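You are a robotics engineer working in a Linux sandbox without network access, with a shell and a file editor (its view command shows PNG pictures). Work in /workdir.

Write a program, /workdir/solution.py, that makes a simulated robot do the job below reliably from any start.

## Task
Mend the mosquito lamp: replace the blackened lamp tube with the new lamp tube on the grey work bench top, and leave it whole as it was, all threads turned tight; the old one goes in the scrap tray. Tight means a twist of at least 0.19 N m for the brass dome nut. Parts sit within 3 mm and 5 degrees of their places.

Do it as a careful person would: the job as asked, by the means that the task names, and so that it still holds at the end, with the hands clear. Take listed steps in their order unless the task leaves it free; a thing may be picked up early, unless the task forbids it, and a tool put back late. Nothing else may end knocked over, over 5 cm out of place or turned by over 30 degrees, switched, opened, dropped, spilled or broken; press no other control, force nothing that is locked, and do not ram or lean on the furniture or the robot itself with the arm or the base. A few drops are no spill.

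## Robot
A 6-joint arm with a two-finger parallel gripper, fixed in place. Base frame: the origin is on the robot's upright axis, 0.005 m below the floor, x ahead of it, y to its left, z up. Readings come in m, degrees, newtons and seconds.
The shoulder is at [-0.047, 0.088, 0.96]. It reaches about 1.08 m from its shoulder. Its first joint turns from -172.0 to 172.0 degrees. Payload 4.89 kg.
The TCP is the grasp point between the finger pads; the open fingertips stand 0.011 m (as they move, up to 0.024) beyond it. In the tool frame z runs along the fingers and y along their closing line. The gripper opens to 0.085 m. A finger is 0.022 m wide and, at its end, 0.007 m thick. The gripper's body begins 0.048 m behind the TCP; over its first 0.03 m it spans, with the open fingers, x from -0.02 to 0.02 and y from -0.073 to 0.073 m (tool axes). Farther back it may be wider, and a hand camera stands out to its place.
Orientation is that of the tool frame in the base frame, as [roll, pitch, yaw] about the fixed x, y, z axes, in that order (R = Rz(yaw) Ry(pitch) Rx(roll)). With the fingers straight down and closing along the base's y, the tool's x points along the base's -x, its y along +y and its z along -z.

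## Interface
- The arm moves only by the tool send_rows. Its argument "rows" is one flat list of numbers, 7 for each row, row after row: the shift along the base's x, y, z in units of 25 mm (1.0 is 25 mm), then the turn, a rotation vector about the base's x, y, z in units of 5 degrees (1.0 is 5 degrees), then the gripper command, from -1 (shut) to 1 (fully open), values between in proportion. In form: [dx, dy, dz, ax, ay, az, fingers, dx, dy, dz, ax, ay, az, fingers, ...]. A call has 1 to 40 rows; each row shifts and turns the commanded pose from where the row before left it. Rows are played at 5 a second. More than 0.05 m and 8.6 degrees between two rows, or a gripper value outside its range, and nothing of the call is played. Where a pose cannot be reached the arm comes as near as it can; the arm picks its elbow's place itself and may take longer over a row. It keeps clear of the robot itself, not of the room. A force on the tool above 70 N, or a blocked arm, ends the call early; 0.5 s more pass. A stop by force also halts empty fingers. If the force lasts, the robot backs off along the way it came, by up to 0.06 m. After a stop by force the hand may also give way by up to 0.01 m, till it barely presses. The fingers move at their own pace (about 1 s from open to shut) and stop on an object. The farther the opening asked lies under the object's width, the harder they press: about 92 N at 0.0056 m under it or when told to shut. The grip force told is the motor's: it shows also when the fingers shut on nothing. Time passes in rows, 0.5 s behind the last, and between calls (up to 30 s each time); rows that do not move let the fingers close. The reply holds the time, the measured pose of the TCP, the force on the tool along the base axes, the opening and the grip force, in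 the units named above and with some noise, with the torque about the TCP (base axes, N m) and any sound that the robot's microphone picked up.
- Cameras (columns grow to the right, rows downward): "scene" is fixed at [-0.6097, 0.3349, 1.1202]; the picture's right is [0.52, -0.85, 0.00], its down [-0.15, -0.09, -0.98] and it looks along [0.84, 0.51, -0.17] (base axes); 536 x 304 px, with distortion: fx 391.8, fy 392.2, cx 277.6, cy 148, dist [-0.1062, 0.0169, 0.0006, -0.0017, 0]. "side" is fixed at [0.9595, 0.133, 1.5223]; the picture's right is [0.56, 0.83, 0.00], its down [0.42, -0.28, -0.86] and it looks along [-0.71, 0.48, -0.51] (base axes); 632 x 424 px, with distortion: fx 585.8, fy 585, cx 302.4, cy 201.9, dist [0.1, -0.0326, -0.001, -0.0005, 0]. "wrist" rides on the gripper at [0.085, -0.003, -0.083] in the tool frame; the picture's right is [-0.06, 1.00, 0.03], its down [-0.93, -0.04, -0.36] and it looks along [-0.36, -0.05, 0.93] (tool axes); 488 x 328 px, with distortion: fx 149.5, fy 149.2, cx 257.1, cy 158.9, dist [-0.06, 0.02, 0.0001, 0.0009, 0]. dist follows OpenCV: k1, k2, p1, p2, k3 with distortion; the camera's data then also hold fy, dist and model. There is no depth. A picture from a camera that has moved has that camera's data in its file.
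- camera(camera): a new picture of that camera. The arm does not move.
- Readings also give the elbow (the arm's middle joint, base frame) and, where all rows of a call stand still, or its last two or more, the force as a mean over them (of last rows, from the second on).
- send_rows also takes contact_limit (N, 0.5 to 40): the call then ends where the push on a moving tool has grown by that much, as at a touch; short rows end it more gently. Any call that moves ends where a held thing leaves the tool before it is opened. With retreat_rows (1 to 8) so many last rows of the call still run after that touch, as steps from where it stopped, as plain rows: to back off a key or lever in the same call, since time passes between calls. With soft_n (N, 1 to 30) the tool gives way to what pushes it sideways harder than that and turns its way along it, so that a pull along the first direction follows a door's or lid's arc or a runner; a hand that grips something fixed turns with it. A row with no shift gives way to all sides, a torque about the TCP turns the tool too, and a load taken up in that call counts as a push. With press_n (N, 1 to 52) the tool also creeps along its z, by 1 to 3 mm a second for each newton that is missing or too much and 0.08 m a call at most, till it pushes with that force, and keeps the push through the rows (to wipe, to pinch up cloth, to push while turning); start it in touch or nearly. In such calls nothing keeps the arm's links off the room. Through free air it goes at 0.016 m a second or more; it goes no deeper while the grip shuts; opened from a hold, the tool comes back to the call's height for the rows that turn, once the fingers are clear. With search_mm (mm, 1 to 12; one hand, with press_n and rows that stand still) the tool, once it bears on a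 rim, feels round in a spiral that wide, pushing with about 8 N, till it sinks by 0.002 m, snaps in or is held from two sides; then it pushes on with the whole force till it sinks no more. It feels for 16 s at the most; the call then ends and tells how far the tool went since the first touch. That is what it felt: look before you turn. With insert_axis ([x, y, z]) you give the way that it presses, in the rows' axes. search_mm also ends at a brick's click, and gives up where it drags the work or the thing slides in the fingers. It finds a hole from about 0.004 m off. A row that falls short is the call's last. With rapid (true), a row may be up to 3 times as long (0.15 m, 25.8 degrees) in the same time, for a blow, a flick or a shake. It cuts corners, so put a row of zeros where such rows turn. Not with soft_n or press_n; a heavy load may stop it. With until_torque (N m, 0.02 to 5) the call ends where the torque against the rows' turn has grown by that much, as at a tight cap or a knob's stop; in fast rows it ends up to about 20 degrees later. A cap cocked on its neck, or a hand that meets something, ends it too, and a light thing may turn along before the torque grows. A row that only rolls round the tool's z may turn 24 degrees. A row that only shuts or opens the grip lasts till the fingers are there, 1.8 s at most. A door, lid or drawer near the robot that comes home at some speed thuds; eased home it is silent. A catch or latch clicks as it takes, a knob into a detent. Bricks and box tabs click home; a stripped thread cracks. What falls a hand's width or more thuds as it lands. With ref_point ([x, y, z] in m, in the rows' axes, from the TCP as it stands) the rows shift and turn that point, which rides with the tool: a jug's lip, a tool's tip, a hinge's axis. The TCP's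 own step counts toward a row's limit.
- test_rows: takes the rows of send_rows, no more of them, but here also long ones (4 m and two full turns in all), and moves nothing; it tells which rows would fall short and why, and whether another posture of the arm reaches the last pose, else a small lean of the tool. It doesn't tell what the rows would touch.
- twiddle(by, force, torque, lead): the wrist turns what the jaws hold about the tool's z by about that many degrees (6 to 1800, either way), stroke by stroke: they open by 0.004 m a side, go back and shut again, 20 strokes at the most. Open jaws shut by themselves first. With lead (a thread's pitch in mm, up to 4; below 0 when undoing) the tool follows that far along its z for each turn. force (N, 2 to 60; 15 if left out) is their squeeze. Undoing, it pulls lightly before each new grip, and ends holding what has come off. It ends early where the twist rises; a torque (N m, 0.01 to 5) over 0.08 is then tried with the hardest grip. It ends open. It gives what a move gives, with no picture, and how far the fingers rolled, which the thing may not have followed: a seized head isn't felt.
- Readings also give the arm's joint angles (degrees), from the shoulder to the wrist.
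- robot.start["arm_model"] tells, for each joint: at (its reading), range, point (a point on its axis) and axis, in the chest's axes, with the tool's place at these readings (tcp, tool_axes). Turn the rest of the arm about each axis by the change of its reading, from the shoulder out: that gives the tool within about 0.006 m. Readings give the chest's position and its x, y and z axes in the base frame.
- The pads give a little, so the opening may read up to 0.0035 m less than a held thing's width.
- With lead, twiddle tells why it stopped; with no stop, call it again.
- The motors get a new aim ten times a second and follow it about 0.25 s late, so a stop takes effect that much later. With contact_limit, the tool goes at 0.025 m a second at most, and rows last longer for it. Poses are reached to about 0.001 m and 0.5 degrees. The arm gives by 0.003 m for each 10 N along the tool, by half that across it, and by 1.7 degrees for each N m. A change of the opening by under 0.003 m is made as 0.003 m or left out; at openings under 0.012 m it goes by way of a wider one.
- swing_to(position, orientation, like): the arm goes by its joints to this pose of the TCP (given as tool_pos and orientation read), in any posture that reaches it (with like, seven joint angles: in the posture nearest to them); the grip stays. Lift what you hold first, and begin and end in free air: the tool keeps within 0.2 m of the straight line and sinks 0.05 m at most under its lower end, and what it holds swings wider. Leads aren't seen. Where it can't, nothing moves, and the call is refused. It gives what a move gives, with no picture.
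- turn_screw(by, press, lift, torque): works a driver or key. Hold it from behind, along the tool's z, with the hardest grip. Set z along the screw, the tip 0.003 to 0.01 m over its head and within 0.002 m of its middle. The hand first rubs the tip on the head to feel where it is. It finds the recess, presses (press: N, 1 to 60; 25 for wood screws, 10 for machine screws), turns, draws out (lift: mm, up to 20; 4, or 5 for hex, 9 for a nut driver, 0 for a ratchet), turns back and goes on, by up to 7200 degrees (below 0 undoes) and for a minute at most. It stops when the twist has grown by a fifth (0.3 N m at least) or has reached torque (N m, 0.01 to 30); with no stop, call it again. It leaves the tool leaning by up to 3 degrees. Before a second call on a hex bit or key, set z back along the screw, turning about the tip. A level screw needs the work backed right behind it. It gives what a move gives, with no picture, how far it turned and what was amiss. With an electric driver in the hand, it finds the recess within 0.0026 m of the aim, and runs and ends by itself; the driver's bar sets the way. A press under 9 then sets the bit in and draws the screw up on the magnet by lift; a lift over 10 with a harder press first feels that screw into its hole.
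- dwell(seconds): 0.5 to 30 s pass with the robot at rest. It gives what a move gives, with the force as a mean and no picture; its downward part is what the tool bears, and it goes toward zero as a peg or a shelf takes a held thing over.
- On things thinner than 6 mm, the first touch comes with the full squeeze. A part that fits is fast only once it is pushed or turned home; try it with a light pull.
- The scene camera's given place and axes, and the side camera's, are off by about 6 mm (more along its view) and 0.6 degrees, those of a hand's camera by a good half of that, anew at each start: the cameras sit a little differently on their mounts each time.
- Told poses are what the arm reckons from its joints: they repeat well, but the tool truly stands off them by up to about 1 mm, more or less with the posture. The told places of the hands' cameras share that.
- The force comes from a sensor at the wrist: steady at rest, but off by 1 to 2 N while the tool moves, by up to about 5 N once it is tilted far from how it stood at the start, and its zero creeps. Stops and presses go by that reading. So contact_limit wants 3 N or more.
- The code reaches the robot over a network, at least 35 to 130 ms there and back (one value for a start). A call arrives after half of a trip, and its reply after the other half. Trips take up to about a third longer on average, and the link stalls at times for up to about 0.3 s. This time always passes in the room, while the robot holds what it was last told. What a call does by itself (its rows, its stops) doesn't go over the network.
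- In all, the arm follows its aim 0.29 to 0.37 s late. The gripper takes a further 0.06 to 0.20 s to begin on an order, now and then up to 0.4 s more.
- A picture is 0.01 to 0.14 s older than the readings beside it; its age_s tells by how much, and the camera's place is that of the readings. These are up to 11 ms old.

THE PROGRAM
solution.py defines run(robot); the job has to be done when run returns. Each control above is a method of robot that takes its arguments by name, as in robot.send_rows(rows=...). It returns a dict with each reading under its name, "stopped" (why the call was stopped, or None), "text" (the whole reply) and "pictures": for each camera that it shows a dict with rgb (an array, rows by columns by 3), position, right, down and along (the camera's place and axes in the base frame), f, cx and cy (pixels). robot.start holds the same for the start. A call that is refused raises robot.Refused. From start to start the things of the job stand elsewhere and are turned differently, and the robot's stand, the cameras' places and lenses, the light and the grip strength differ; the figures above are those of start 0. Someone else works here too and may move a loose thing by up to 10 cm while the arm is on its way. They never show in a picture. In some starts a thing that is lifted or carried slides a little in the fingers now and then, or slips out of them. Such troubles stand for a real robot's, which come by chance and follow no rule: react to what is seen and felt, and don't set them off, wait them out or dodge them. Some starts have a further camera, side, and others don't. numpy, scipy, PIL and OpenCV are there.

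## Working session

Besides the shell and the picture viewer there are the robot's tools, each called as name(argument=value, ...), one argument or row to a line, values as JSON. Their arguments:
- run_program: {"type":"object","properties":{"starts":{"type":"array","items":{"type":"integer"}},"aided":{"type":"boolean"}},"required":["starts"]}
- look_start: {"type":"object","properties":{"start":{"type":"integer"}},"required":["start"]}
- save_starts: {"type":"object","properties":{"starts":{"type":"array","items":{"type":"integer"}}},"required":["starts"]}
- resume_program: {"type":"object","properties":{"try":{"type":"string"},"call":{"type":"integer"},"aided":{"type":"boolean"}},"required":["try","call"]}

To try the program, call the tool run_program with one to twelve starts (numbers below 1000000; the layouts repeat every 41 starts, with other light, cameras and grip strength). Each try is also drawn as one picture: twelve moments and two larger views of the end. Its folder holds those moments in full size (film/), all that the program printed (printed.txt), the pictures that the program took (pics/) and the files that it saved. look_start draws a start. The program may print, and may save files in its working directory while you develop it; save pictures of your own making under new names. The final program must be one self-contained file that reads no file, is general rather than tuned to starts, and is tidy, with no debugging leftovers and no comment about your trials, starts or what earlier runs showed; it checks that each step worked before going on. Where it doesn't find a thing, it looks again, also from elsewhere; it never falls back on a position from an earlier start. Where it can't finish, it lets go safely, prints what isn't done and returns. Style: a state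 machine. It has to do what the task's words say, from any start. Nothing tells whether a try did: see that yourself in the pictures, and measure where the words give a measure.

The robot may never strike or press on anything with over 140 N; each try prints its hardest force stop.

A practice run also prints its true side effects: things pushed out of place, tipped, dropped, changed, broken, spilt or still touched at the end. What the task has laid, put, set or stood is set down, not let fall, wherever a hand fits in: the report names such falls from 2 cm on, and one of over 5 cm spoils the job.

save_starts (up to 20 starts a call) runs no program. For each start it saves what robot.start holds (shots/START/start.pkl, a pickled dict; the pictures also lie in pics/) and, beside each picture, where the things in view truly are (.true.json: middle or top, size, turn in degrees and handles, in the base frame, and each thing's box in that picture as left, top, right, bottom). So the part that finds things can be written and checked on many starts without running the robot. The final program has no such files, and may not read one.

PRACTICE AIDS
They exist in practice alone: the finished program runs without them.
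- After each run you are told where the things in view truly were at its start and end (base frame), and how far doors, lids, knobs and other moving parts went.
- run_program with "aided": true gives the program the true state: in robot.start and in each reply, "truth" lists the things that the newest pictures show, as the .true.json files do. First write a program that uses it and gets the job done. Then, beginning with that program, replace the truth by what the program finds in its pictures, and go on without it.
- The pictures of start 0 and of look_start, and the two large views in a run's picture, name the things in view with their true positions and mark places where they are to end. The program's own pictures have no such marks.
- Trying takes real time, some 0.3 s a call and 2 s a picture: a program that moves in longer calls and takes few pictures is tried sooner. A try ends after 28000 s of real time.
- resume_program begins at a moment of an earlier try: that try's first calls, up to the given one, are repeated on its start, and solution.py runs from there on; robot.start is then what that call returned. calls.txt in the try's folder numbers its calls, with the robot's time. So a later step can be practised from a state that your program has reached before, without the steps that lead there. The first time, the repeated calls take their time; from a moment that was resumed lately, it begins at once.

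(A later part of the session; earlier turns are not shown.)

```bash
cd /workdir && cat src/j_job.py dev2.py
```

```text
# ---------------------------------------------------------------- the nut

STROKE = 270.0          # degrees that the wrist turns the nut in one go
SNUG = 0.1              # N m
TIGHT = 0.31            # N m, well over the 0.19 N m asked for


class Wrench:
    """Turns the nut on its rod. Every grip on it also tells where the lamp's axis is."""

    def __init__(self, arm, scene, hand):
        self.arm, self.scene, self.hand = arm, scene, hand

    @property
    def rise(self):
        return self.scene.seats[self.scene.nut][2] - NUT_SEAT

    def set_rise(self, rise):
        self.scene.seats[self.scene.nut] = (NUT_SEAT + np.clip(rise, 0, THREAD)) * UP
        self.scene.place_lamp(self.scene.base.pose)

    def pose(self, turned):
        """The tool pose at the nut, with the fingertips well clear of the roof."""
        scene = self.scene
        tips = scene.base.to_world(NUT_SEAT * UP) + max(0.0065, self.rise + NUT_GRIP.tips) * UP
        return downward(tips + fingertip(NUT_WIDTH) * UP, self.arm.facing_out(tips) + turned)

    def approach(self, turned):
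        self.arm.opening = NUT_WIDTH + LEEWAY
        self.hand.go_over(self.pose(turned))
        self.scene.confirm(self.scene.base, self.scene.look())
        self.hand.move(self.pose(turned), step=0.002, contact_limit=4)

    def grip(self, turned):
        arm = self.arm
        if arm.opening < NUT_WIDTH:
            arm.fingers(NUT_WIDTH + LEEWAY)
        self.hand.move(Pose(self.pose(turned).p, arm.aim.R), step=0.005)
        swing = turned + arm.reach.posture(arm.aim)[1]
        if abs(swing) > 10:
            arm.roll(swing, 23)
        arm.settle(self.pose(turned))
        self.hand.close_on(self.scene.nut, NUT_WIDTH * self.scene.scale)
        self.feel_axis()

    def feel_axis(self):
        across, base = unit(flat(self.arm.pose.R[:, 1])), self.scene.base.pose
        self.scene.place_lamp(base.shifted(across * (across @ (self.arm.pose.p - base.p))))

    def bear_down(self, newtons):
        self.hand.move(self.arm.aim.shifted((self.arm.force[2] - newtons) * self.arm.GIVE[2] * UP), step=0.002, rest=2)

    def centre(self):
        self.approach(45)
        self.grip(45)
        self.grip(-45)

    def undo(self):
        """Unscrews the nut and lifts it off."""
        arm, scene = self.arm, self.scene
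        self.centre()
        arm.fingers(0.0)
        self.bear_down(15)
        arm.roll(30, 4)
        self.bear_down(0)
        for _ in range(14):
            self.grip(-STROKE / 2)
            self.bear_down(2)
            arm.roll(STROKE, 15)
            self.feel_axis()
            self.set_rise(self.rise + LEAD * STROKE / 360)
            if self.rise > 0.7 * THREAD and self.comes_off():
                self.set_rise(THREAD)
                self.grip(0)
                self.hand.lift(scene.nut, scene.seat(scene.nut))
                return
        raise Trouble("the nut does not come off")

    def comes_off(self):
        self.arm.wait()
        self.bear_down(-7)
        free = self.arm.force[2] > -2.5
        self.arm.nudge(-7 * self.arm.GIVE[2] * UP)
        return free

    def run_down(self):
        """Turns the nut on till it is snug."""
        arm = self.arm
        self.centre()
        for _ in range(12):
            self.grip(STROKE / 2)
            self.bear_down(8)
            stopped = arm.roll(-STROKE, 8, until_torque=SNUG)
            self.feel_axis()
            self.set_rise(self.rise - LEAD * (STROKE / 2 + arm.reach.posture(arm.pose)[1]) / 360)
            if stopped:
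                return
        raise Trouble("the nut does not come up against the roof")

    def tighten(self):
        """Turns the snug nut on in small steps. Returns the twist that it has borne."""
        arm = self.arm
        arm.fingers(NUT_WIDTH + LEEWAY)
        zero, twists = arm.twist, []
        self.grip(15)
        arm.fingers(0.0)
        self.bear_down(16)
        while len(twists) < 16 and max(twists, default=0) < TIGHT:
            arm.roll(-1.5, 2)
            first = arm.twist
            arm.wait()
            twists.append((first + arm.twist) / 2 - zero)
        return max(twists)


# ---------------------------------------------------------------- the job

class Repair:
    """The state machine. Each state does one step, checks it and returns the next state."""

    TRIES = 6

    def __init__(self, robot):
        self.arm = Arm(robot)
        self.scene = Scene(self.arm)
        self.hand = Hand(self.arm, self.scene)
        self.wrench = Wrench(self.arm, self.scene, self.hand)
        self.views = []
        self.undone = ["blackened tube in the scrap tray", "new tube fitted", "lamp built up and nut tight"]

    def run(self):
        state, failures = self.find_lamp, Counter()
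        while state:
            try:
                if failures["unmended"]:
                    self.recover()
                    failures["unmended"] = 0
                state = state()
            except (Trouble, self.arm.robot.Refused) as trouble:
                print(f"{state.__name__}: {trouble}")
                failures.update([state, "unmended"])
                if failures[state] >= self.TRIES:
                    state = self.give_up()

    def recover(self):
        arm, scene, hand = self.arm, self.scene, self.hand
        arm.wait()
        thing = hand.held
        if thing and arm.squeeze > 3:
            hand.set_down()
        else:
            hand.let_go()
            if thing:
                thing.pose = upright(scene.under(thing.pose.p), thing.pose.yaw)
                scene.locate(thing)
        if scene.bench:
            scene.locate(scene.base)

    def give_up(self):
        self.hand.let_go()
        print("Not done: " + "; ".join(self.undone))

    def find_lamp(self):
        scene = self.scene
        ahead, views = bearing(self.arm.robot.start["tool_pos"]), []
        for bearings in ((-22, 0, 22), (50, 80), (-50, -80)):
            views += [scene.look_from(0.65 * heading(ahead + aside), OVERVIEW + 0.06) for aside in bearings]
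            middle = scene.under(0.76 * heading(ahead + np.mean(bearings)))
            scene.calibration.grey = bench_grey(views, lattice(middle, 0.45, 0, 0.01).reshape(-1, 3))
            for _, guess in guesses(scene.lamp, views, middle, 0.55, count=3):
                self.views = views + scene.wide_views(guess.middle, 0.2)
                fits = [fit(start.at(start.pose @ upright(0 * UP, yaw)), self.views, leeway(lift=0.015, size=0.04),
                            searches=(10, 8, 6, 4, 3, 2))
                        for _, start in guesses(scene.lamp, self.views, guess.pose.p, 0.3, count=2)
                        for yaw in (0, 45, 90, 135)]
                scores = [credit(found, self.views) for found in fits]
                if max(scores, default=0) > 0.7 * CREDIBLE:
                    lamp = fits[np.argmax(scores)]
                    scene.level = lamp.pose.p[2]
                    scene.place_lamp(lamp.pose, lamp.size)
                    return self.measure_lamp
        raise Trouble("the lamp is not to be found")

    def measure_lamp(self):
        """Views from all sides give the lamp's place and size and the camera's mount; a touch gives the height."""
        arm, scene, hand = self.arm, self.scene, self.hand
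        close = scene.close_views(scene.base.pose.p, (-135, -45, 45, 135))
        views = self.views[-6:] + close
        lamp = fit(scene.lamp, views, leeway(lift=0.01, size=0.04), searches=(8, 6, 4, 3, 2, 2), calibrate=True)
        if min(credit(lamp, [view]) for view in close) < 0.7 * CREDIBLE:
            scene.calibration.mount = np.zeros(6)
            return self.find_lamp
        scene.level = lamp.pose.p[2]
        scene.place_lamp(lamp.pose, lamp.size + 0.006)

        arm.opening = 0.045
        plate = scene.roof.to_world(PLATE[1] * UP) + fingertip(arm.opening) * UP
        facing = arm.facing_out(plate)
        pose = downward(plate, facing + wrap(lamp.pose.yaw + 90 - facing, 180))
        hand.go_over(pose)
        scene.confirm(scene.base, scene.look())
        hand.move(pose.shifted(0.012 * UP), **WARY)
        if not hand.touch(0.024):
            raise Trouble("the fingers did not find the lamp's roof")
        error = (arm.pose.p[2] - plate[2]) * UP
        hand.move(hand.raised(pose))
        scene.calibration.mount[:3] += views[0].told.R.T @ error
        scene.level += error[2]
        scene.place_lamp(lamp.pose.shifted(error))
        self.views += close
        return self.survey_bench

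    def survey_bench(self):
        """Finds the new tube, the tray and the free room on the bench."""
        scene, centre = self.scene, self.scene.base.pose.p
        views, self.views = self.views or scene.wide_views(centre, 0.3) + scene.wide_views(centre, 0.12), []
        scene.calibration.grey = bench_grey(views, lattice(centre, 0.16, 0, 0.005).reshape(-1, 3))
        for thing in (scene.tray, scene.new_tube):
            found = guesses(thing, views, centre, 0.45, others=scene.others(thing), count=1)
            if not found:
                raise Trouble(f"the {thing.name} is not to be seen")
            thing.pose = found[0][1].pose
            scene.locate(thing)
        scene.bench = Bench(views, centre, scene.others())
        return self.remove_nut

    def remove_nut(self):
        if self.scene.nut in self.scene.mounted:
            self.wrench.undo()
            self.hand.set_down()
        return self.remove_roof

    def remove(self, part, grip):
        if part in self.scene.mounted:
            self.hand.take(part, self.hand.grips(part, grip))
            self.hand.set_down()

    def remove_roof(self):
        self.remove(self.scene.roof, ROOF_GRIP)
        return self.remove_cage

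    def remove_cage(self):
        self.remove(self.scene.cage, CAGE_GRIP)
        return self.tell_tubes_apart

    def tell_tubes_apart(self):
        """The blackened tube is the one whose glass is much darker just over the foot than higher up."""
        scene = self.scene
        sockets = [np.array([side * SOCKET_X, 0, BASE_TOP + 0.0005]) for side in (1, -1)]
        broadside = wrap(scene.base.pose.yaw + 90 - self.arm.facing_out(scene.base.pose.p), 180)
        views = []
        for turns, back in (((-20, 20), 0.07), ((-50, 0, 50), 0.12)):
            views += scene.close_views(scene.base.pose.p, broadside + np.array(turns), back)
            scene.confirm(scene.base, views[-1])
            soot = [np.mean([sootiness(view, scene.base, socket) for view in views]) for socket in sockets]
            if abs(soot[0] - soot[1]) > 0.3:
                bad, good = sockets if soot[0] > soot[1] else sockets[::-1]
                scene.seats.update({scene.old_tube: bad, scene.sound_tube: good})
                scene.mounted |= {scene.old_tube, scene.sound_tube}
                scene.place_lamp(scene.base.pose)
                return self.scrap_old_tube
        raise Trouble("neither tube looks blackened")

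    def tube_marks(self, socket, pose):
        """Prefers the camera on the side of a socket from which the rod doesn't hide the tube."""
        return 0.02 * unit(flat(socket.p - self.scene.base.pose.p)) @ pose.R[:, 0]

    def scrap_old_tube(self):
        scene, hand, tube = self.scene, self.hand, self.scene.old_tube
        scene.locate(scene.tray)
        hand.take(tube, hand.grips(tube, TUBE_GRIP))
        hand.lay_in_tray()
        scene.seats[scene.new_tube] = scene.seats.pop(tube)
        return self.fit_new_tube

    def refit(self, part, grip, depth, yaws=(0,)):
        scene, hand = self.scene, self.hand
        goals = [scene.seat(part) @ upright(0 * UP, yaw) for yaw in yaws]
        hand.take(part, hand.grips(part, grip, goals=goals))
        away = unit(flat(goals[0].p - scene.base.pose.p))
        tools = [hand.tool_for(goal) for goal in goals]
        hand.mount([(200 * away @ tool.R[:, 0] - abs(self.arm.reach.posture(tool)[1]), goal)
                    for tool, goal in zip(tools, goals)], depth)

    def fit_new_tube(self):
        scene, hand, tube = self.scene, self.hand, self.scene.new_tube
        scene.locate(tube)
        if tube not in scene.mounted and max((mark for mark, _ in hand.grips(tube, TUBE_GRIP)), default=-1) < -0.005:
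            pitches = range(-35, 36, 5)
            hand.take(tube, hand.grips(tube, TUBE_GRIP, pitches) + hand.grips(tube, TUBE_PINCH, pitches))
            hand.set_down()
            scene.locate(tube)
        if tube not in scene.mounted:
            self.refit(tube, TUBE_GRIP, SOCKET_TOP - BASE_TOP, (0, 180))
        return self.fit_cage

    def fit_cage(self):
        self.scene.locate(self.scene.cage)
        if self.scene.cage not in self.scene.mounted:
            self.refit(self.scene.cage, CAGE_GRIP, SOCKET_TOP - BASE_TOP)
        return self.fit_roof

    def fit_roof(self):
        self.scene.locate(self.scene.roof)
        if self.scene.roof not in self.scene.mounted:
            self.refit(self.scene.roof, ROOF_GRIP, ROD_TOP - ROOF_SEAT - PLATE[0])
        return self.fit_nut

    def fit_nut(self):
        self.scene.locate(self.scene.nut)
        if self.scene.nut not in self.scene.mounted:
            self.refit(self.scene.nut, NUT_GRIP, ROD_TOP - NUT_SEAT - THREAD, range(0, 360, 30))
        return self.tighten_nut

    def tighten_nut(self):
        self.wrench.run_down()
        twist = self.wrench.tighten()
        self.hand.let_go()
        if twist < 0.24:
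            raise Trouble("the nut is not tight yet")
        return None


def run(robot):
    Repair(robot).run()


# ================================================================ DEV LOGGING
import pickle, traceback, time as _time
_NAMES={'lamp base':'mosquito lamp base','lamp':'mosquito lamp base','cage':'lamp cage','roof':'lamp roof','dome nut':'brass dome nut','new tube':'lamp tube','blackened tube':'blackened lamp tube','scrap tray':'scrap tray'}
_G={'log':[],'txt':[],'truth':[],'job':None}
def _say(*a):
    _G['txt'].append('%6.1f #%d '%(_G['job'].arm.reading['t'],_G['job'].arm.robot.n)+' '.join(str(x) for x in a))
def _f(v,k=1e3): return '['+' '.join('%.1f'%(x*k) for x in v)+']'
def _err(th):
    T=[t for t in _G['truth'] if t['name']==_NAMES.get(th.name) and 'centre' in t]
    if not T or th.pose is None: return ''
    m=_G['job'].scene.base.at(th.pose).middle if th.name=='lamp' else th.middle
    t=min(T,key=lambda t:np.linalg.norm(np.array(t['centre'])-m))
    return 'ERR%s yaw %.1f tilt %.1f/%s'%(_f(m-t['centre']),wrap(th.pose.yaw-t['yaw'],180) if th.name!='dome nut' else 0,th.pose.tilt,t['tilt'])
class _Robot:
    def __init__(s,r): s.r=r; s.start=r.start; s.Refused=r.Refused; s.n=0
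    def camera(s,**k):
        r=s.r.camera(**k); s.n+=1; J=_G['job']; _G['truth']=r.get('truth',[])
        S=J.scene
        _G['log'].append(dict(r,**{x:J.arm.reading[x] for x in ('tool_pos','orientation','finger_gap','t')},tag=_G.get('state'),mount=S.calibration.mount.copy(),grey=S.calibration.grey.copy(),level=S.level,held=J.hand.held and J.hand.held.name,
            belief={t.name:(t.pose.p,t.pose.R,t.size,t in S.mounted) for t in S.others()}))
        return r
    def send_rows(s,**k):
        r=s.r.send_rows(**k); s.n+=1
        snd=[l for l in r['text'].split('\n') if 'sound' in l.lower() or 'heard' in l.lower()]
        if r['stopped'] or snd or np.linalg.norm(r['contact_force'])>20: _say('      stop',(r['stopped'] or '')[:70],r['contact_force'],'z %.4f'%(r['tool_pos'][2]-_G['job'].scene.level),snd or '')
        return r
def _wrap(cls,name,after=None,before=None):
    f=getattr(cls,name) if cls else globals()[name]
    def g(*a,**k):
        if before: before(*a,**k)
        r=f(*a,**k)
        if after: after(r,*a,**k)
        return r
    g.__name__=name
    if cls: setattr(cls,name,g)
    else: globals()[name]=g
for _n,_v in list(vars(Repair).items()):
    if callable(_v) and _v.__code__.co_argcount==1 and _n not in ('run',):
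        _wrap(Repair,_n,before=lambda s,_n=_n:(_G.update(state=_n),_say('STATE',_n)))
_G['cr']=[]
_wrap(None,'agreement',lambda r,th,v,o=():_G['cr'].append([r,None,th]))
_wrap(None,'likeness',lambda r,*a:_G['cr'][-1].__setitem__(1,r))
def _crs(n=4):
    out=[]
    for a,l,t in sorted(_G['cr'],key=lambda c:-c[0]):
        if all(np.linalg.norm(t.middle-o[2].middle)>0.006 or abs(wrap(t.pose.yaw-o[2].pose.yaw,180))>15 for o in out): out.append((a,l,t))
    return ' '.join('%.2f/%.2f@%.0f'%(a,l or 0,1e3*np.linalg.norm(t.middle-out[0][2].middle)) for a,l,t in out[:n])
_clr=lambda *a,**k:_G['cr'].clear()
_wrap(Scene,'recognise',lambda r,s,th,v,*a,**k:_say('  recognise',th.name,'pic',len(_G['log'])-1,len(v),_crs(),_err(r) if r else 'NONE'),_clr)
_conf=Scene.confirm
def _confirm(s,th,*a,**k):
    _G['cr'].clear()
    try: return _conf(s,th,*a,**k)
    finally:
        if _G['cr']: _say('  confirm',th.name,'pic',len(_G['log'])-1,_crs(),'d',_f((_G['cr'][-1][2].pose.p-th.pose.p)[:2]),'%.1f'%wrap(_G['cr'][-1][2].pose.yaw-th.pose.yaw),_err(_G['cr'][-1][2]))
Scene.confirm=_confirm
def _b4(s,*a,**k): _G['cr'].clear(); _G['hold']=s.hold; _G['was']=replace(s.held)
_wrap(Hand,'study',lambda r,s,*a,**k:_say('  study',s.held.name,'pic',len(_G['log'])-1,' '.join('%.2f'%c[0] for c in _G['cr']),_err(_G['was']),'' if s.hold is _G['hold'] else 'SLID %s %s -> %s'%(_f(s.hold.p-_G['hold'].p),_f(turn_vector(s.hold.R@_G['hold'].R.T),1),_err(s.held))),_b4)
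_wrap(Hand,'close_on',lambda r,s,th,w,*a:th.name=='dome nut' and th in s.scene.mounted or _say('  close',th.name,'gap-w %.1f'%((s.arm.gap-w)*1e3),s.arm.squeeze,s.arm.force,'j6 %.0f'%s.arm.reach.posture(s.arm.pose)[1]))
_wrap(Hand,'touch',lambda r,s,*a:_say('    touch',r,s.held and ('bottom %.1f'%((s.held.pose.p[2]-s.scene.level)*1e3)+(' seat '+_f(s.scene.seat(s.held).inverse().apply(s.held.pose.p)) if s.held in s.scene.seats and span(s.held.pose.p-s.scene.base.pose.p)<0.04 else ''))))
_wrap(Wrench,'feel_axis',lambda r,s:_G['ax'].append('%.1f'%(span(s.scene.base.pose.p-_G['b'])*1e3)),lambda s:_G.update(b=s.scene.base.pose.p,ax=_G.get('ax',[])))
for _n in ('undo','run_down','tighten'): _wrap(Wrench,_n,lambda r,s,_n=_n:_say('  wrench',_n,r,'rise %.1f'%(s.rise*1e3),'axis',' '.join(_G.pop('ax',[])),s.arm.force,s.arm.squeeze,_err(s.scene.base)))
_wrap(Wrench,'comes_off',lambda r,s:_say('    comes_off',r))
_wrap(None,'sootiness',lambda r,*a:_say('    soot %.2f'%r))
_wrap(Repair,'measure_lamp',lambda r,s:_say('  lamp',_err(s.scene.base),'scale %.3f'%s.scene.scale,_f(s.scene.calibration.mount[:3]),_f(s.scene.calibration.mount[3:],1)))
_wrap(Repair,'find_lamp',lambda r,s:_say('  found',_crs(),_err(s.scene.base)),_clr)
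_print=print
def print(*a):
    _say('PRINT',*a); _print(*a)
def run(robot):
    J=_G['job']=Repair(_Robot(robot))
    try:
        J.run()
        J.scene.look(); J.arm.robot.camera(camera='scene')
        _say('END',[(t['name'][-6:],t['centre'],t['yaw'],t['tilt']) for t in _G['truth'] if t['name'] in _NAMES.values() and 'centre' in t])
    except BaseException:
        _say(traceback.format_exc()); _print(traceback.format_exc()[-600:])
    finally:
        open('dev.txt','w').write('\n'.join(_G['txt'])+'\n'); pickle.dump(_G['log'],open('log.pkl','wb'))
```

run_program(
  starts=[4,5,7,10],
  aided=true,
)

```text
start 4: the program ran to its end; ended at 977 s after 504 calls; force stops 0; side effects: none; picture: runs/012_start4/film.png
truly, at the start (base frame, m): mosquito lamp base middle [0.284, 0.589, 0.815], turned -16.0 degrees; lamp tube middle [0.483, 0.686, 0.783], turned -137.0 degrees; lamp tube middle [0.262, 0.595, 0.802], turned -16.0 degrees; lamp cage middle [0.284, 0.589, 0.809], turned -16.0 degrees; lamp roof middle [0.284, 0.589, 0.871], turned -16.0 degrees; brass dome nut middle [0.284, 0.589, 0.893], turned -131.0 degrees; blackened lamp tube middle [0.306, 0.582, 0.802], turned -16.0 degrees; scrap tray top [0.317, 0.745, 0.738], turned -117.0 degrees; thumb nut middle [-0.122, 0.742, 0.744], turned -72.0 degrees; tennis ball middle [0.061, 0.768, 0.771], turned 22.0 degrees; brown lost property dish middle [0.061, 0.768, 0.747], turned 22.0 degrees
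truly, at the end (base frame, m): mosquito lamp base middle [0.284, 0.589, 0.815], turned -16.0 degrees; lamp tube middle [0.306, 0.582, 0.802], turned -16.0 degrees; lamp tube middle [0.262, 0.595, 0.802], turned -16.0 degrees; lamp cage middle [0.284, 0.588, 0.809], turned -16.0 degrees; lamp roof middle [0.284, 0.588, 0.871], turned -16.0 degrees; brass dome nut middle [0.284, 0.589, 0.893], turned 142.0 degrees; blackened lamp tube middle [0.314, 0.74, 0.746], turned -116.0 degrees; scrap tray top [0.317, 0.745, 0.738], turned -117.0 degrees; scrap tray middle [0.317, 0.745, 0.749], turned -117.0 degrees; tennis ball middle [0.061, 0.768, 0.771], turned 22.0 degrees; brown lost property dish middle [0.061, 0.768, 0.747], turned 22.0 degrees; lamp leaflet middle [0.437, 0.936, 0.875], turned -34.0 degrees; yellow pump head middle [0.063, 0.873, 0.745], turned -35.0 degrees; pink pump middle [0.062, 0.937, 0.794], turned -31.0 degrees
fit_nut: the dome nut did not go into its seat

start 5: the program ran to its end; ended at 963 s after 484 calls; force stops 0; side effects: none; picture: runs/012_start5/film.png
truly, at the start (base frame, m): mosquito lamp base middle [0.415, 0.675, 0.819], turned -19.0 degrees; lamp tube middle [0.323, 0.791, 0.787], turned -130.0 degrees; lamp tube middle [0.394, 0.682, 0.806], turned -19.0 degrees; lamp cage middle [0.415, 0.675, 0.813], turned -19.0 degrees; lamp roof middle [0.415, 0.675, 0.874], turned -19.0 degrees; brass dome nut middle [0.415, 0.675, 0.896], turned -19.0 degrees; blackened lamp tube middle [0.436, 0.667, 0.806], turned -19.0 degrees; scrap tray top [0.581, 0.564, 0.743], turned -51.0 degrees; scrap tray middle [0.581, 0.564, 0.754], turned -51.0 degrees
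truly, at the end (base frame, m): mosquito lamp base middle [0.42, 0.675, 0.819], turned -22.0 degrees; lamp tube middle [0.441, 0.666, 0.806], turned -22.0 degrees; lamp tube middle [0.399, 0.683, 0.806], turned -22.0 degrees; lamp cage middle [0.421, 0.675, 0.813], turned -23.0 degrees; lamp roof middle [0.42, 0.675, 0.874], turned -23.0 degrees; brass dome nut middle [0.305, 0.567, 0.752], turned -33.0 degrees; blackened lamp tube middle [0.585, 0.558, 0.75], turned 128.0 degrees; scrap tray top [0.581, 0.564, 0.743], turned -51.0 degrees; tennis ball middle [0.166, 0.769, 0.776], turned -14.0 degrees; brown lost property dish middle [0.166, 0.769, 0.751], turned -14.0 degrees; scrap tray middle [0.581, 0.564, 0.754], turned -51.0 degrees; yellow pump head middle [0.178, 0.863, 0.749], turned -60.0 degrees; thumb nut middle [0.048, 0.813, 0.749], turned -31.0 degrees; lamp leaflet middle [0.542, 0.896, 0.867], turned -51.0 degrees; pink pump middle [0.184, 0.966, 0.798], turned -37.0 degrees; teal pump head middle [0.08, 0.88, 0.749], turned -1.0 degrees
fit_nut: the dome nut did not go into its seat
fit_nut: the dome nut is not where it was
fit_nut: the dome nut is not where it was
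fit_nut: the dome nut is not where it was
fit_nut: the dome nut is not where it was
fit_nut: the dome nut is not where it was
Not done: blackened tube in the scrap tray; new tube fitted; lamp built up and nut tight

start 7: the program ran to its end; ended at 357 s after 183 calls; force stops 0; side effects: none; picture: runs/012_start7/film.png
truly, at the start (base frame, m): mosquito lamp base middle [0.205, 0.613, 0.826], turned 12.0 degrees; lamp tube middle [0.058, 0.835, 0.794], turned -34.0 degrees; lamp tube middle [0.183, 0.608, 0.814], turned 12.0 degrees; lamp cage middle [0.205, 0.613, 0.821], turned 12.0 degrees; lamp roof middle [0.205, 0.613, 0.882], turned 12.0 degrees; brass dome nut middle [0.205, 0.613, 0.904], turned 148.0 degrees; blackened lamp tube middle [0.227, 0.617, 0.814], turned 12.0 degrees; scrap tray top [0.257, 0.788, 0.75], turned 139.0 degrees; tennis ball middle [-0.08, 0.705, 0.783], turned -7.0 degrees; brown lost property dish middle [-0.08, 0.705, 0.758], turned -7.0 degrees; thumb nut middle [-0.276, 0.697, 0.757], turned -20.0 degrees; pink pump middle [-0.164, 0.9, 0.81], turned -8.0 degrees; teal pump head middle [-0.262, 0.786, 0.757], turned -27.0 degrees; thumb nut middle [-0.324, 0.726, 0.757], turned 16.0 degrees; yellow pump middle [-0.218, 0.908, 0.81], turned -8.0 degrees; yellow pump head middle [-0.206, 0.835, 0.757], turned 44.0 degrees
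truly, at the end (base frame, m): mosquito lamp base middle [0.168, 0.723, 0.839], turned 25.0 degrees; lamp tube middle [0.058, 0.835, 0.794], turned -34.0 degrees; lamp tube middle [0.15, 0.714, 0.823], turned 25.0 degrees; lamp cage middle [0.169, 0.723, 0.834], turned 25.0 degrees; lamp roof middle [0.159, 0.715, 0.893], turned 26.0 degrees; brass dome nut middle [0.155, 0.712, 0.921], turned -170.0 degrees; blackened lamp tube middle [0.19, 0.733, 0.832], turned 25.0 degrees; scrap tray top [0.27, 0.809, 0.75], turned 136.0 degrees; scrap tray middle [0.27, 0.809, 0.761], turned 136.0 degrees; tennis ball middle [-0.08, 0.705, 0.783], turned -7.0 degrees; brown lost property dish middle [-0.08, 0.705, 0.758], turned -7.0 degrees; lamp leaflet middle [0.134, 1.048, 0.875], turned 8.0 degrees; pink pump middle [-0.164, 0.9, 0.81], turned -8.0 degrees
remove_nut: the arm was stopped in row 3: the force on the tool changed by as much as was asked; the commanded pose now lies on the row's line, as far along as the tool got
remove_nut: the arm was stopped in row 5: the force on the tool changed by as much as was asked; the commanded pose now lies on the row's line, as far along as the tool got
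remove_nut: the arm was stopped in row 5: the force on the tool changed by as much as was asked; the commanded pose now lies on the row's line, as far along as the tool got
remove_nut: the arm was stopped in row 4: the force on the tool changed by as much as was asked; the commanded pose now lies on the row's line, as far along as the tool got
remove_nut: the arm was stopped in row 5: the force on the tool changed by as much as was asked; the commanded pose now lies on the row's line, as far along as the tool got
remove_nut: the arm was stopped in row 5: the force on the tool changed by as much as was asked; the commanded pose now lies on the row's line, as far along as the tool got
Not done: blackened tube in the scrap tray; new tube fitted; lamp built up and nut tight

start 10: the program ran to its end; ended at 755 s after 381 calls; force stops 0; side effects: none; picture: runs/012_start10/film.png
truly, at the start (base frame, m): mosquito lamp base middle [0.03, 0.697, 0.809], turned 22.0 degrees; lamp tube middle [-0.302, 0.758, 0.779], turned 106.0 degrees; lamp tube middle [0.01, 0.689, 0.797], turned 22.0 degrees; lamp cage middle [0.03, 0.697, 0.804], turned 22.0 degrees; lamp roof middle [0.03, 0.697, 0.861], turned 22.0 degrees; brass dome nut middle [0.03, 0.697, 0.882], turned -101.0 degrees; blackened lamp tube middle [0.05, 0.705, 0.797], turned 22.0 degrees; scrap tray top [0.176, 0.823, 0.737], turned -5.0 degrees; tennis ball middle [-0.216, 0.663, 0.77], turned -4.0 degrees; brown lost property dish middle [-0.216, 0.663, 0.746], turned -4.0 degrees; scrap tray middle [0.176, 0.823, 0.747], turned -5.0 degrees
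truly, at the end (base frame, m): mosquito lamp base middle [0.033, 0.7, 0.809], turned 20.0 degrees; lamp tube middle [0.052, 0.707, 0.797], turned -160.0 degrees; lamp tube middle [0.012, 0.693, 0.797], turned 20.0 degrees; lamp cage middle [0.032, 0.7, 0.804], turned 20.0 degrees; lamp roof middle [0.032, 0.699, 0.861], turned 21.0 degrees; brass dome nut middle [-0.013, 0.793, 0.743], turned 23.0 degrees; blackened lamp tube middle [0.174, 0.822, 0.744], turned 176.0 degrees; scrap tray top [0.186, 0.822, 0.737], turned -5.0 degrees; lamp leaflet middle [0.024, 1.057, 0.874], turned 6.0 degrees; scrap tray middle [0.186, 0.822, 0.747], turned -5.0 degrees; tennis ball middle [-0.216, 0.663, 0.77], turned -4.0 degrees; brown lost property dish middle [-0.216, 0.663, 0.746], turned -4.0 degrees; pink pump middle [-0.378, 0.875, 0.79], turned 2.0 degrees; yellow pump head middle [-0.358, 0.786, 0.743], turned 28.0 degrees; yellow pump middle [-0.426, 0.873, 0.79], turned 2.0 degrees
fit_nut: the dome nut did not go into its seat
fit_nut: the arm was stopped in row 36: the force on the tool changed by as much as was asked; the commanded pose now lies on the row's line, as far along as the tool got
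fit_nut: the arm was stopped in row 36: the force on the tool changed by as much as was asked; the commanded pose now lies on the row's line, as far along as the tool got
fit_nut: the arm was stopped in row 36: the force on the tool changed by as much as was asked; the commanded pose now lies on the row's line, as far along as the tool got
fit_nut: the arm was stopped in row 36: the force on the tool changed by as much as was asked; the commanded pose now lies on the row's line, as far along as the tool got
fit_nut: the arm was stopped in row 36: the force on the tool changed by as much as was asked; the commanded pose now lies on the row's line, as far along as the tool got
Not done: blackened tube in the scrap tray; new tube fitted; lamp built up and nut tight
```

```bash
cd /workdir && cut -c1-210 runs/012_start4/dev.txt | sed 's/the force on the tool changed by as much as was.*\[/ [/' 
```

```text
   0.0 #0 STATE find_lamp
  32.1 #18   found 0.62/0.80@0 0.29/0.60@343 0.26/0.56@373 0.26/0.69@2 ERR[5.0 -1.5 3.1] yaw 0.2 tilt 0.0/0
  32.1 #18 STATE measure_lamp
  60.0 #28   confirm lamp base pic 13 0.61/0.71@0 d [-0.2 0.5] -0.1 ERR[0.2 0.1 3.3] yaw 0.2 tilt 0.0/0
  62.8 #30       stop stopped in row 19:  [0.1, 0.2, 1.4] z 0.1524 
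  67.2 #30     touch True None
  68.5 #31   lamp ERR[0.4 -0.3 0.1] yaw 0.2 tilt 0.0/0 scale 1.007 [2.9 -1.8 2.5] [0.1 0.3 0.0]
  68.5 #31 STATE survey_bench
  76.4 #35   recognise scrap tray pic 15 2 0.71/0.84@0 ERR[-0.4 -0.9 0.1] yaw -0.0 tilt 0.0/0
  85.0 #39   recognise new tube pic 17 2 0.52/0.72@0 0.35/0.56@5 0.32/0.59@3 0.25/0.38@8 ERR[-0.4 0.1 0.2] yaw -0.1 tilt 0.0/0
  85.0 #39 STATE remove_nut
  89.6 #41   confirm lamp base pic 18 0.59/0.66@0 d [-0.1 0.5] 0.1 ERR[0.3 0.2 0.1] yaw 0.3 tilt 0.0/0
 208.5 #105     comes_off False
 226.3 #115     comes_off True
 236.9 #121   wrench undo None rise 6.0 axis 0.3 0.0 0.3 0.1 0.0 0.0 0.0 0.1 0.1 0.1 0.2 0.2 0.1 0.1 0.2 0.2 0.3 [0.3 0.4 0. ] 26.7 ERR[0.6 -0.3 0.1] yaw 0.2 tilt 0.0/0
 239.9 #123   study dome nut pic 19 0.46 0.53 0.28 0.32 ERR[0.1 -0.2 0.4] yaw 0.0 tilt 0.1/0 SLID [-3.1 0.1 6.2] [-0.0 -1.0 0.0] -> ERR[0.9 2.6 -5.8] yaw 0.0 tilt 0.9/0
 248.2 #125       stop stopped in row 28:  [0.3, 0.3, 1.7] z 0.0272 
 254.3 #125     touch True bottom -5.9
 259.8 #128   confirm dome nut pic 20 0.49/0.39@0 d [0.3 -1.3] 0.0 ERR[1.0 0.9 0.2] yaw 0.0 tilt 0.0/0
 259.8 #128 STATE remove_roof
 264.4 #131   confirm lamp base pic 21 0.56/0.91@0 d [-0.3 0.7] -0.0 ERR[0.3 0.4 0.1] yaw 0.2 tilt 0.0/0
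 271.6 #134   close roof gap-w 0.2 33.5 [0.31 0.51 0.98] j6 -18
 278.7 #137   study roof pic 22 0.64 0.64 0.64 0.59 ERR[0.3 0.6 -0.1] yaw 0.0 tilt 0.1/0 
 286.8 #139       stop stopped in row 22:  [0.3, 0.0, 2.1] z 0.0347 
 291.8 #139     touch True bottom -0.4
 298.1 #143   confirm roof pic 23 0.78/0.99@0 d [-0.4 -0.4] 0.2 ERR[-0.3 -0.4 0.6] yaw 0.2 tilt 0.0/0
 298.1 #143 STATE remove_cage
 304.2 #146   confirm lamp base pic 24 0.55/0.63@0 d [-0.2 0.7] -0.5 ERR[0.4 0.4 0.1] yaw -0.3 tilt 0.0/0
 313.7 #150   close cage gap-w -0.2 43.1 [ 0.37 -0.22  1.35] j6 72
 321.7 #153   study cage pic 25 0.65 0.57 0.53 0.54 ERR[0.7 0.1 -0.1] yaw 0.0 tilt 0.3/0 SLID [-0.9 -0.1 1.5] [0.3 -0.6 0.1] -> ERR[0.6 0.5 -1.7] yaw -0.1 tilt 0.5/0
 329.6 #155       stop stopped in row 23:  [0.4, 0.1, 1.0] z 0.1042 
 334.8 #155     touch True bottom -1.4
 339.0 #158   confirm cage pic 26 0.59/0.73@0 d [-0.5 -0.6] 0.2 ERR[0.1 0.2 0.0] yaw 0.1 tilt 0.0/0
 339.0 #158 STATE tell_tubes_apart
 345.0 #162   confirm lamp base pic 28 0.61/0.42@0 d [-0.2 -1.4] -0.6 ERR[0.4 -1.8 0.1] yaw -0.4 tilt 0.0/0
 345.0 #162     soot 1.70
 345.0 #162     soot 0.50
 345.0 #162     soot 0.14
 345.0 #162     soot 0.09
 345.0 #162 STATE scrap_old_tube
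 352.5 #166   recognise scrap tray pic 30 2 0.72/0.94@0 0.16/0.34@93 ERR[-0.5 -0.6 0.1] yaw -0.4 tilt 0.0/0
 358.6 #169   confirm lamp base pic 31 0.63/0.22@0 d [-0.2 0.3] -0.2 ERR[0.4 -0.0 0.1] yaw 0.1 tilt 0.0/0
 367.8 #173   close blackened tube gap-w 0.3 33.3 [0.15 0.18 1.1 ] j6 71
 376.2 #176   study blackened tube pic 32 0.67 0.58 0.37 0.62 ERR[0.3 -0.2 0.7] yaw 0.5 tilt 24.9/25 
 376.2 #176   confirm scrap tray pic 32 0.68/0.98@0 d [1.0 -0.5] 0.5 ERR[0.6 -1.2 0.1] yaw 0.1 tilt 0.0/0
 384.3 #178       stop stopped in row 17:  [0.2, -0.2, 1.6] z 0.0960 
 388.4 #178     touch True bottom 8.0
 400.0 #182 STATE fit_new_tube
 407.7 #186   recognise new tube pic 34 2 0.51/0.78@0 0.33/0.64@3 0.30/0.00@202 0.24/0.68@2 ERR[-0.4 0.1 0.2] yaw -1.6 tilt 0.0/0
 414.9 #189   confirm new tube pic 35 0.52/0.94@0 d [0.1 -0.1] 1.0 ERR[-0.3 -0.0 0.2] yaw -0.6 tilt 0.0/0
 426.2 #195   close new tube gap-w 0.3 33.4 [-0.33 -0.08  0.74] j6 6
 435.4 #198   study new tube pic 36 0.57 0.56 0.51 0.52 ERR[0.6 0.3 0.5] yaw 0.0 tilt 0.1/0 
 435.4 #198   confirm lamp base pic 36 0.71/0.25@0 d [1.8 -0.4] -0.3 ERR[2.4 -0.7 0.1] yaw -0.0 tilt 0.0/0
 442.6 #200   study new tube pic 37 0.58 0.49 0.44 0.56 ERR[-0.2 0.7 0.0] yaw 0.0 tilt 0.1/0 
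 447.5 #205       stop stopped in row 5:  [0.0, 0.3, 1.4] z 0.1306 
 449.1 #205     touch True bottom 33.8 seat [0.8 -0.2 13.7]
 451.1 #208       stop stopped in row 7:  [-0.2, -0.2, 1.2] z 0.1305 
 453.0 #208     touch True bottom 33.7 seat [0.8 0.4 13.6]
 455.1 #211       stop stopped in row 6:  [0.2, -0.5, 1.2] z 0.1304 
 456.9 #211     touch True bottom 33.6 seat [-1.0 0.5 13.5]
 461.1 #216       stop stopped in row 20:  [0.1, -0.5, 1.7] z 0.1167 
 465.7 #216     touch True bottom 19.9 seat [0.5 -0.3 -0.2]
 469.9 #219   confirm new tube pic 38 0.65/0.86@0 d [-0.6 -0.6] 0.5 ERR[-0.4 -0.1 1.4] yaw 0.7 tilt 0.0/0
 469.9 #219 STATE fit_cage
 477.9 #223   recognise cage pic 40 2 0.61/0.65@0 0.25/0.39@176 0.20/0.62@126 0.16/0.42@142 ERR[-0.2 -0.2 0.0] yaw -0.1 tilt 0.0/0
 484.5 #226   confirm cage pic 41 0.53/0.78@0 d [-0.1 0.8] 0.2 ERR[-0.3 0.6 0.0] yaw 0.0 tilt 0.0/0
 495.6 #231   close cage gap-w -0.2 43.4 [-0.22 -0.52  1.57] j6 12
 503.6 #234   study cage pic 42 0.65 0.65 0.50 0.62 ERR[-0.2 0.7 0.6] yaw 0.4 tilt 0.1/0 
 503.6 #234   confirm lamp base pic 42 0.67/0.35@0 d [-0.8 0.0] -0.1 ERR[-0.1 -0.3 0.1] yaw 0.2 tilt 0.0/0
 510.8 #236   study cage pic 43 0.62 0.62 0.49 0.52 ERR[0.2 -0.2 0.5] yaw 0.5 tilt 0.1/0 
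 515.8 #241       stop stopped in row 20:  [-0.2, 0.6, 1.5] z 0.1236 
 520.4 #241     touch True bottom 20.0 seat [-0.3 -0.1 0.4]
 524.4 #244   confirm cage pic 44 0.59/0.94@0 d [-1.0 0.3] -0.7 ERR[-0.4 1.0 0.6] yaw -0.4 tilt 0.0/0
 524.4 #244 STATE fit_roof
 532.0 #248   recognise roof pic 46 2 0.70/1.00@0 0.31/0.48@236 ERR[-0.5 0.2 0.6] yaw 0.0 tilt 0.0/0
 542.4 #251   confirm roof pic 47 0.67/0.99@0 d [-0.0 -0.4] -0.2 ERR[-0.5 -0.2 0.6] yaw -0.2 tilt 0.0/0
 550.7 #255   close roof gap-w 0.2 32.9 [-0.23  0.15  1.67] j6 12
 558.7 #258   study roof pic 48 0.65 0.64 0.35 0.52 ERR[0.0 -1.2 0.9] yaw 0.1 tilt 0.1/0 SLID [-1.3 0.3 1.1] [0.0 0.2 -0.5] -> ERR[0.2 0.2 -0.1] yaw 0.6 tilt 0.3/0
 558.7 #258   confirm lamp base pic 48 0.61/0.42@0 d [-0.3 -0.5] -0.0 ERR[0.3 -0.8 0.1] yaw 0.2 tilt 0.0/0
 560.9 #260   study roof pic 49 0.61 0.61 0.30 0.61 ERR[-0.2 0.1 -0.5] yaw 0.6 tilt 0.2/0 
 565.9 #265       stop stopped in row 37:  [-0.4, 0.1, 2.3] z 0.1594 
 573.8 #265     touch True bottom 123.6 seat [-0.3 0.0 -0.4]
 578.3 #269   confirm roof pic 50 0.54/0.94@0 d [-0.6 -0.4] -0.9 ERR[0.0 0.3 -0.3] yaw -0.7 tilt 0.0/0
 578.3 #269 STATE fit_nut
 585.7 #273   recognise dome nut pic 52 2 0.49/0.48@0 0.44/0.58@3 0.20/0.30@109 0.19/0.02@209 ERR[0.3 -1.1 0.2] yaw 0.0 tilt 0.0/0
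 596.2 #276   confirm dome nut pic 53 0.44/0.98@0 d [-1.1 0.3] 0.0 ERR[-0.8 -0.8 0.2] yaw 0.0 tilt 0.0/0
 607.4 #282   close dome nut gap-w 0.3 40.7 [-0.58 -0.68  1.48] j6 -15
 614.8 #285   study dome nut pic 54 0.60 0.46 0.31 0.34 ERR[-0.5 -1.2 0.7] yaw 0.0 tilt 0.2/0 SLID [2.5 0.3 -3.6] [-0.1 0.3 -0.0] -> ERR[-2.4 -2.6 4.3] yaw 0.0 tilt 0.1/0
 614.8 #285   confirm lamp base pic 54 0.68/0.98@0 d [-0.6 0.1] 0.2 ERR[0.0 -0.2 0.1] yaw 0.4 tilt 0.0/0
 616.9 #287   study dome nut pic 55 0.70 0.67 0.18 0.53 ERR[-2.7 -2.0 4.2] yaw 0.0 tilt 0.1/0 SLID [1.8 0.2 -1.9] [-0.0 0.1 -0.0] -> ERR[-4.1 -3.1 6.1] yaw 0.0 tilt 0.2/0
 618.5 #289       stop stopped in row 3:  [-0.2, -0.7, 1.3] z 0.1872 
 619.7 #289     touch True bottom 166.8 seat [0.5 -0.0 12.7]
 625.0 #295       stop stopped in row 3:  [-0.6, -0.6, 1.2] z 0.1872 
 626.3 #295     touch True bottom 166.8 seat [-0.0 -0.4 12.7]
 629.4 #299       stop stopped in row 4:  [-0.6, -0.4, 1.8] z 0.1874 
 630.7 #299     touch True bottom 166.9 seat [0.4 0.5 12.9]
 636.0 #305       stop stopped in row 3:  [-0.4, -0.6, 1.4] z 0.1872 
 637.3 #305     touch True bottom 166.8 seat [-1.1 0.2 12.7]
 640.4 #309       stop stopped in row 4:  [-0.2, -0.1, 1.8] z 0.1873 
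 641.7 #309     touch True bottom 166.9 seat [0.8 -0.7 12.8]
 644.8 #313       stop stopped in row 3:  [-0.4, -0.2, 1.2] z 0.1873 
 646.1 #313     touch True bottom 166.9 seat [0.3 -0.1 12.8]
 649.3 #317       stop stopped in row 3:  [-0.5, -0.5, 0.8] z 0.1871 
 650.5 #317     touch True bottom 166.7 seat [-0.1 0.3 12.6]
 655.8 #323       stop stopped in row 3:  [-0.4, -0.2, 1.3] z 0.1871 
 657.1 #323     touch True bottom 166.7 seat [-1.0 -2.1 12.6]
 662.4 #329       stop stopped in row 3:  [-0.6, 0.1, 1.1] z 0.1873 
 663.6 #329     touch True bottom 166.9 seat [0.9 1.6 12.8]
 668.9 #335       stop stopped in row 3:  [-0.6, -0.3, 1.9] z 0.1872 
 670.2 #335     touch True bottom 166.8 seat [-2.2 -0.7 12.7]
 675.6 #341       stop stopped in row 3:  [-0.5, -0.1, 1.4] z 0.1870 
 676.7 #341     touch True bottom 166.6 seat [-0.4 0.4 12.5]
 680.9 #346       stop stopped in row 3:  [-0.4, -0.4, 1.3] z 0.1873 
 682.2 #346     touch True bottom 166.9 seat [1.7 0.7 12.8]
 687.5 #352       stop stopped in row 3:  [-0.6, 0.0, 1.9] z 0.1870 
 688.6 #352     touch True bottom 166.6 seat [0.4 -1.3 12.5]
 691.8 #356       stop stopped in row 4:  [0.2, 0.2, 1.8] z 0.1872 
 693.1 #356     touch True bottom 166.8 seat [-1.9 -2.8 12.7]
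 695.3 #359       stop stopped in row 3:  [-0.6, -0.3, 1.6] z 0.1871 
 696.6 #359     touch True bottom 166.7 seat [1.4 2.7 12.6]
 699.7 #363       stop stopped in row 3:  [0.2, -0.1, 1.3] z 0.1871 
 701.0 #363     touch True bottom 166.7 seat [-2.1 0.9 12.6]
 704.0 #367       stop stopped in row 3:  [-0.6, -0.1, 1.2] z 0.1872 
 705.2 #367     touch True bottom 166.8 seat [1.9 -1.1 12.7]
 706.1 #368 PRINT fit_nut: the dome nut did not go into its seat
 706.1 #368 STATE recover
 710.3 #371   study dome nut pic 56 0.69 0.68 0.19 0.65 ERR[-3.2 -4.8 6.4] yaw 0.0 tilt 0.1/1 
 718.3 #373       stop stopped in row 16:  [-0.6, -0.4, 1.6] z 0.0265 
 722.0 #373     touch True bottom 6.1
 727.4 #376   confirm dome nut pic 57 0.31/0.44@0 d [2.1 0.1] 0.0 ERR[-0.8 -3.7 0.2] yaw 0.0 tilt 0.0/0
 735.5 #380   recognise lamp base pic 59 2 0.67/0.92@0 0.21/0.89@30 ERR[0.2 -0.5 0.1] yaw 0.3 tilt 0.0/0
 735.5 #380 STATE fit_nut
 742.9 #384   recognise dome nut pic 61 2 0.46/0.50@0 0.37/0.77@176 0.36/0.99@125 0.33/0.94@135 ERR[2.6 -2.1 0.2] yaw 0.0 tilt 0.0/0
 752.3 #387   confirm dome nut pic 62 0.39/0.70@0 d [-1.0 2.1] 0.0 ERR[1.6 0.0 0.2] yaw 0.0 tilt 0.0/0
 760.6 #391   close dome nut gap-w 0.6 41.1 [-0.33  0.2   1.27] j6 68
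 768.0 #394   study dome nut pic 63 0.48 0.60 0.46 0.32 ERR[1.5 0.9 0.8] yaw 0.0 tilt 0.2/0 SLID [0.4 0.0 4.8] [-0.0 0.2 0.0] -> ERR[1.3 0.6 -4.0] yaw 0.0 tilt 0.3/0
 768.0 #394   confirm lamp base pic 63 0.67/0.98@0 d [-0.3 -0.0] 0.1 ERR[-0.1 -0.5 0.1] yaw 0.5 tilt 0.0/0
 769.8 #396   study dome nut pic 64 0.60 0.28 0.27 0.57 ERR[1.2 0.6 -3.9] yaw 0.0 tilt 0.3/0 
 774.7 #401       stop stopped in row 11:  [0.0, 0.3, 0.0] z 0.1852 
 777.5 #401     touch True bottom 154.1 seat [0.4 0.7 0.1]
 780.9 #404   confirm dome nut pic 65 0.48/0.83@0 d [-0.7 -0.6] 0.0 ERR[-0.5 -1.1 1.3] yaw 0.0 tilt 0.0/0
 780.9 #404 STATE tighten_nut
 783.9 #406   confirm lamp base pic 66 0.61/0.77@0 d [0.1 0.1] 0.1 ERR[0.3 -0.4 0.1] yaw 0.5 tilt 0.0/0
 939.5 #474       stop stopped in row 22: the torque grew by the amount asked; the commanded  [-0.3, 0.5, 1.3] z 0.1778 
 944.5 #474   wrench run_down None rise 0.3 axis 0.2 0.2 0.1 0.0 0.1 0.1 0.1 0.1 0.1 0.2 0.0 0.1 0.3 0.2 0.1 0.2 0.1 0.0 [-0.3  0.5  1.3] 40.9 ERR[0.4 -0.4 0.1] yaw 0.3 tilt 0.0/0
 972.3 #499   wrench tighten 0.355 rise 0.3 axis 0.2 [-0.72 -1.93  9.15] 85.5 ERR[0.3 -0.3 0.1] yaw 0.3 tilt 0.0/0
 976.6 #504 END [('p base', [0.284, 0.589, 0.815], -16.0, 0), ('p tube', [0.306, 0.582, 0.802], -16.0, 0), ('p tube', [0.262, 0.595, 0.802], -16.0, 0), ('p cage', [0.284, 0.588, 0.809], -16.0, 0), ('p roof', [0
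```

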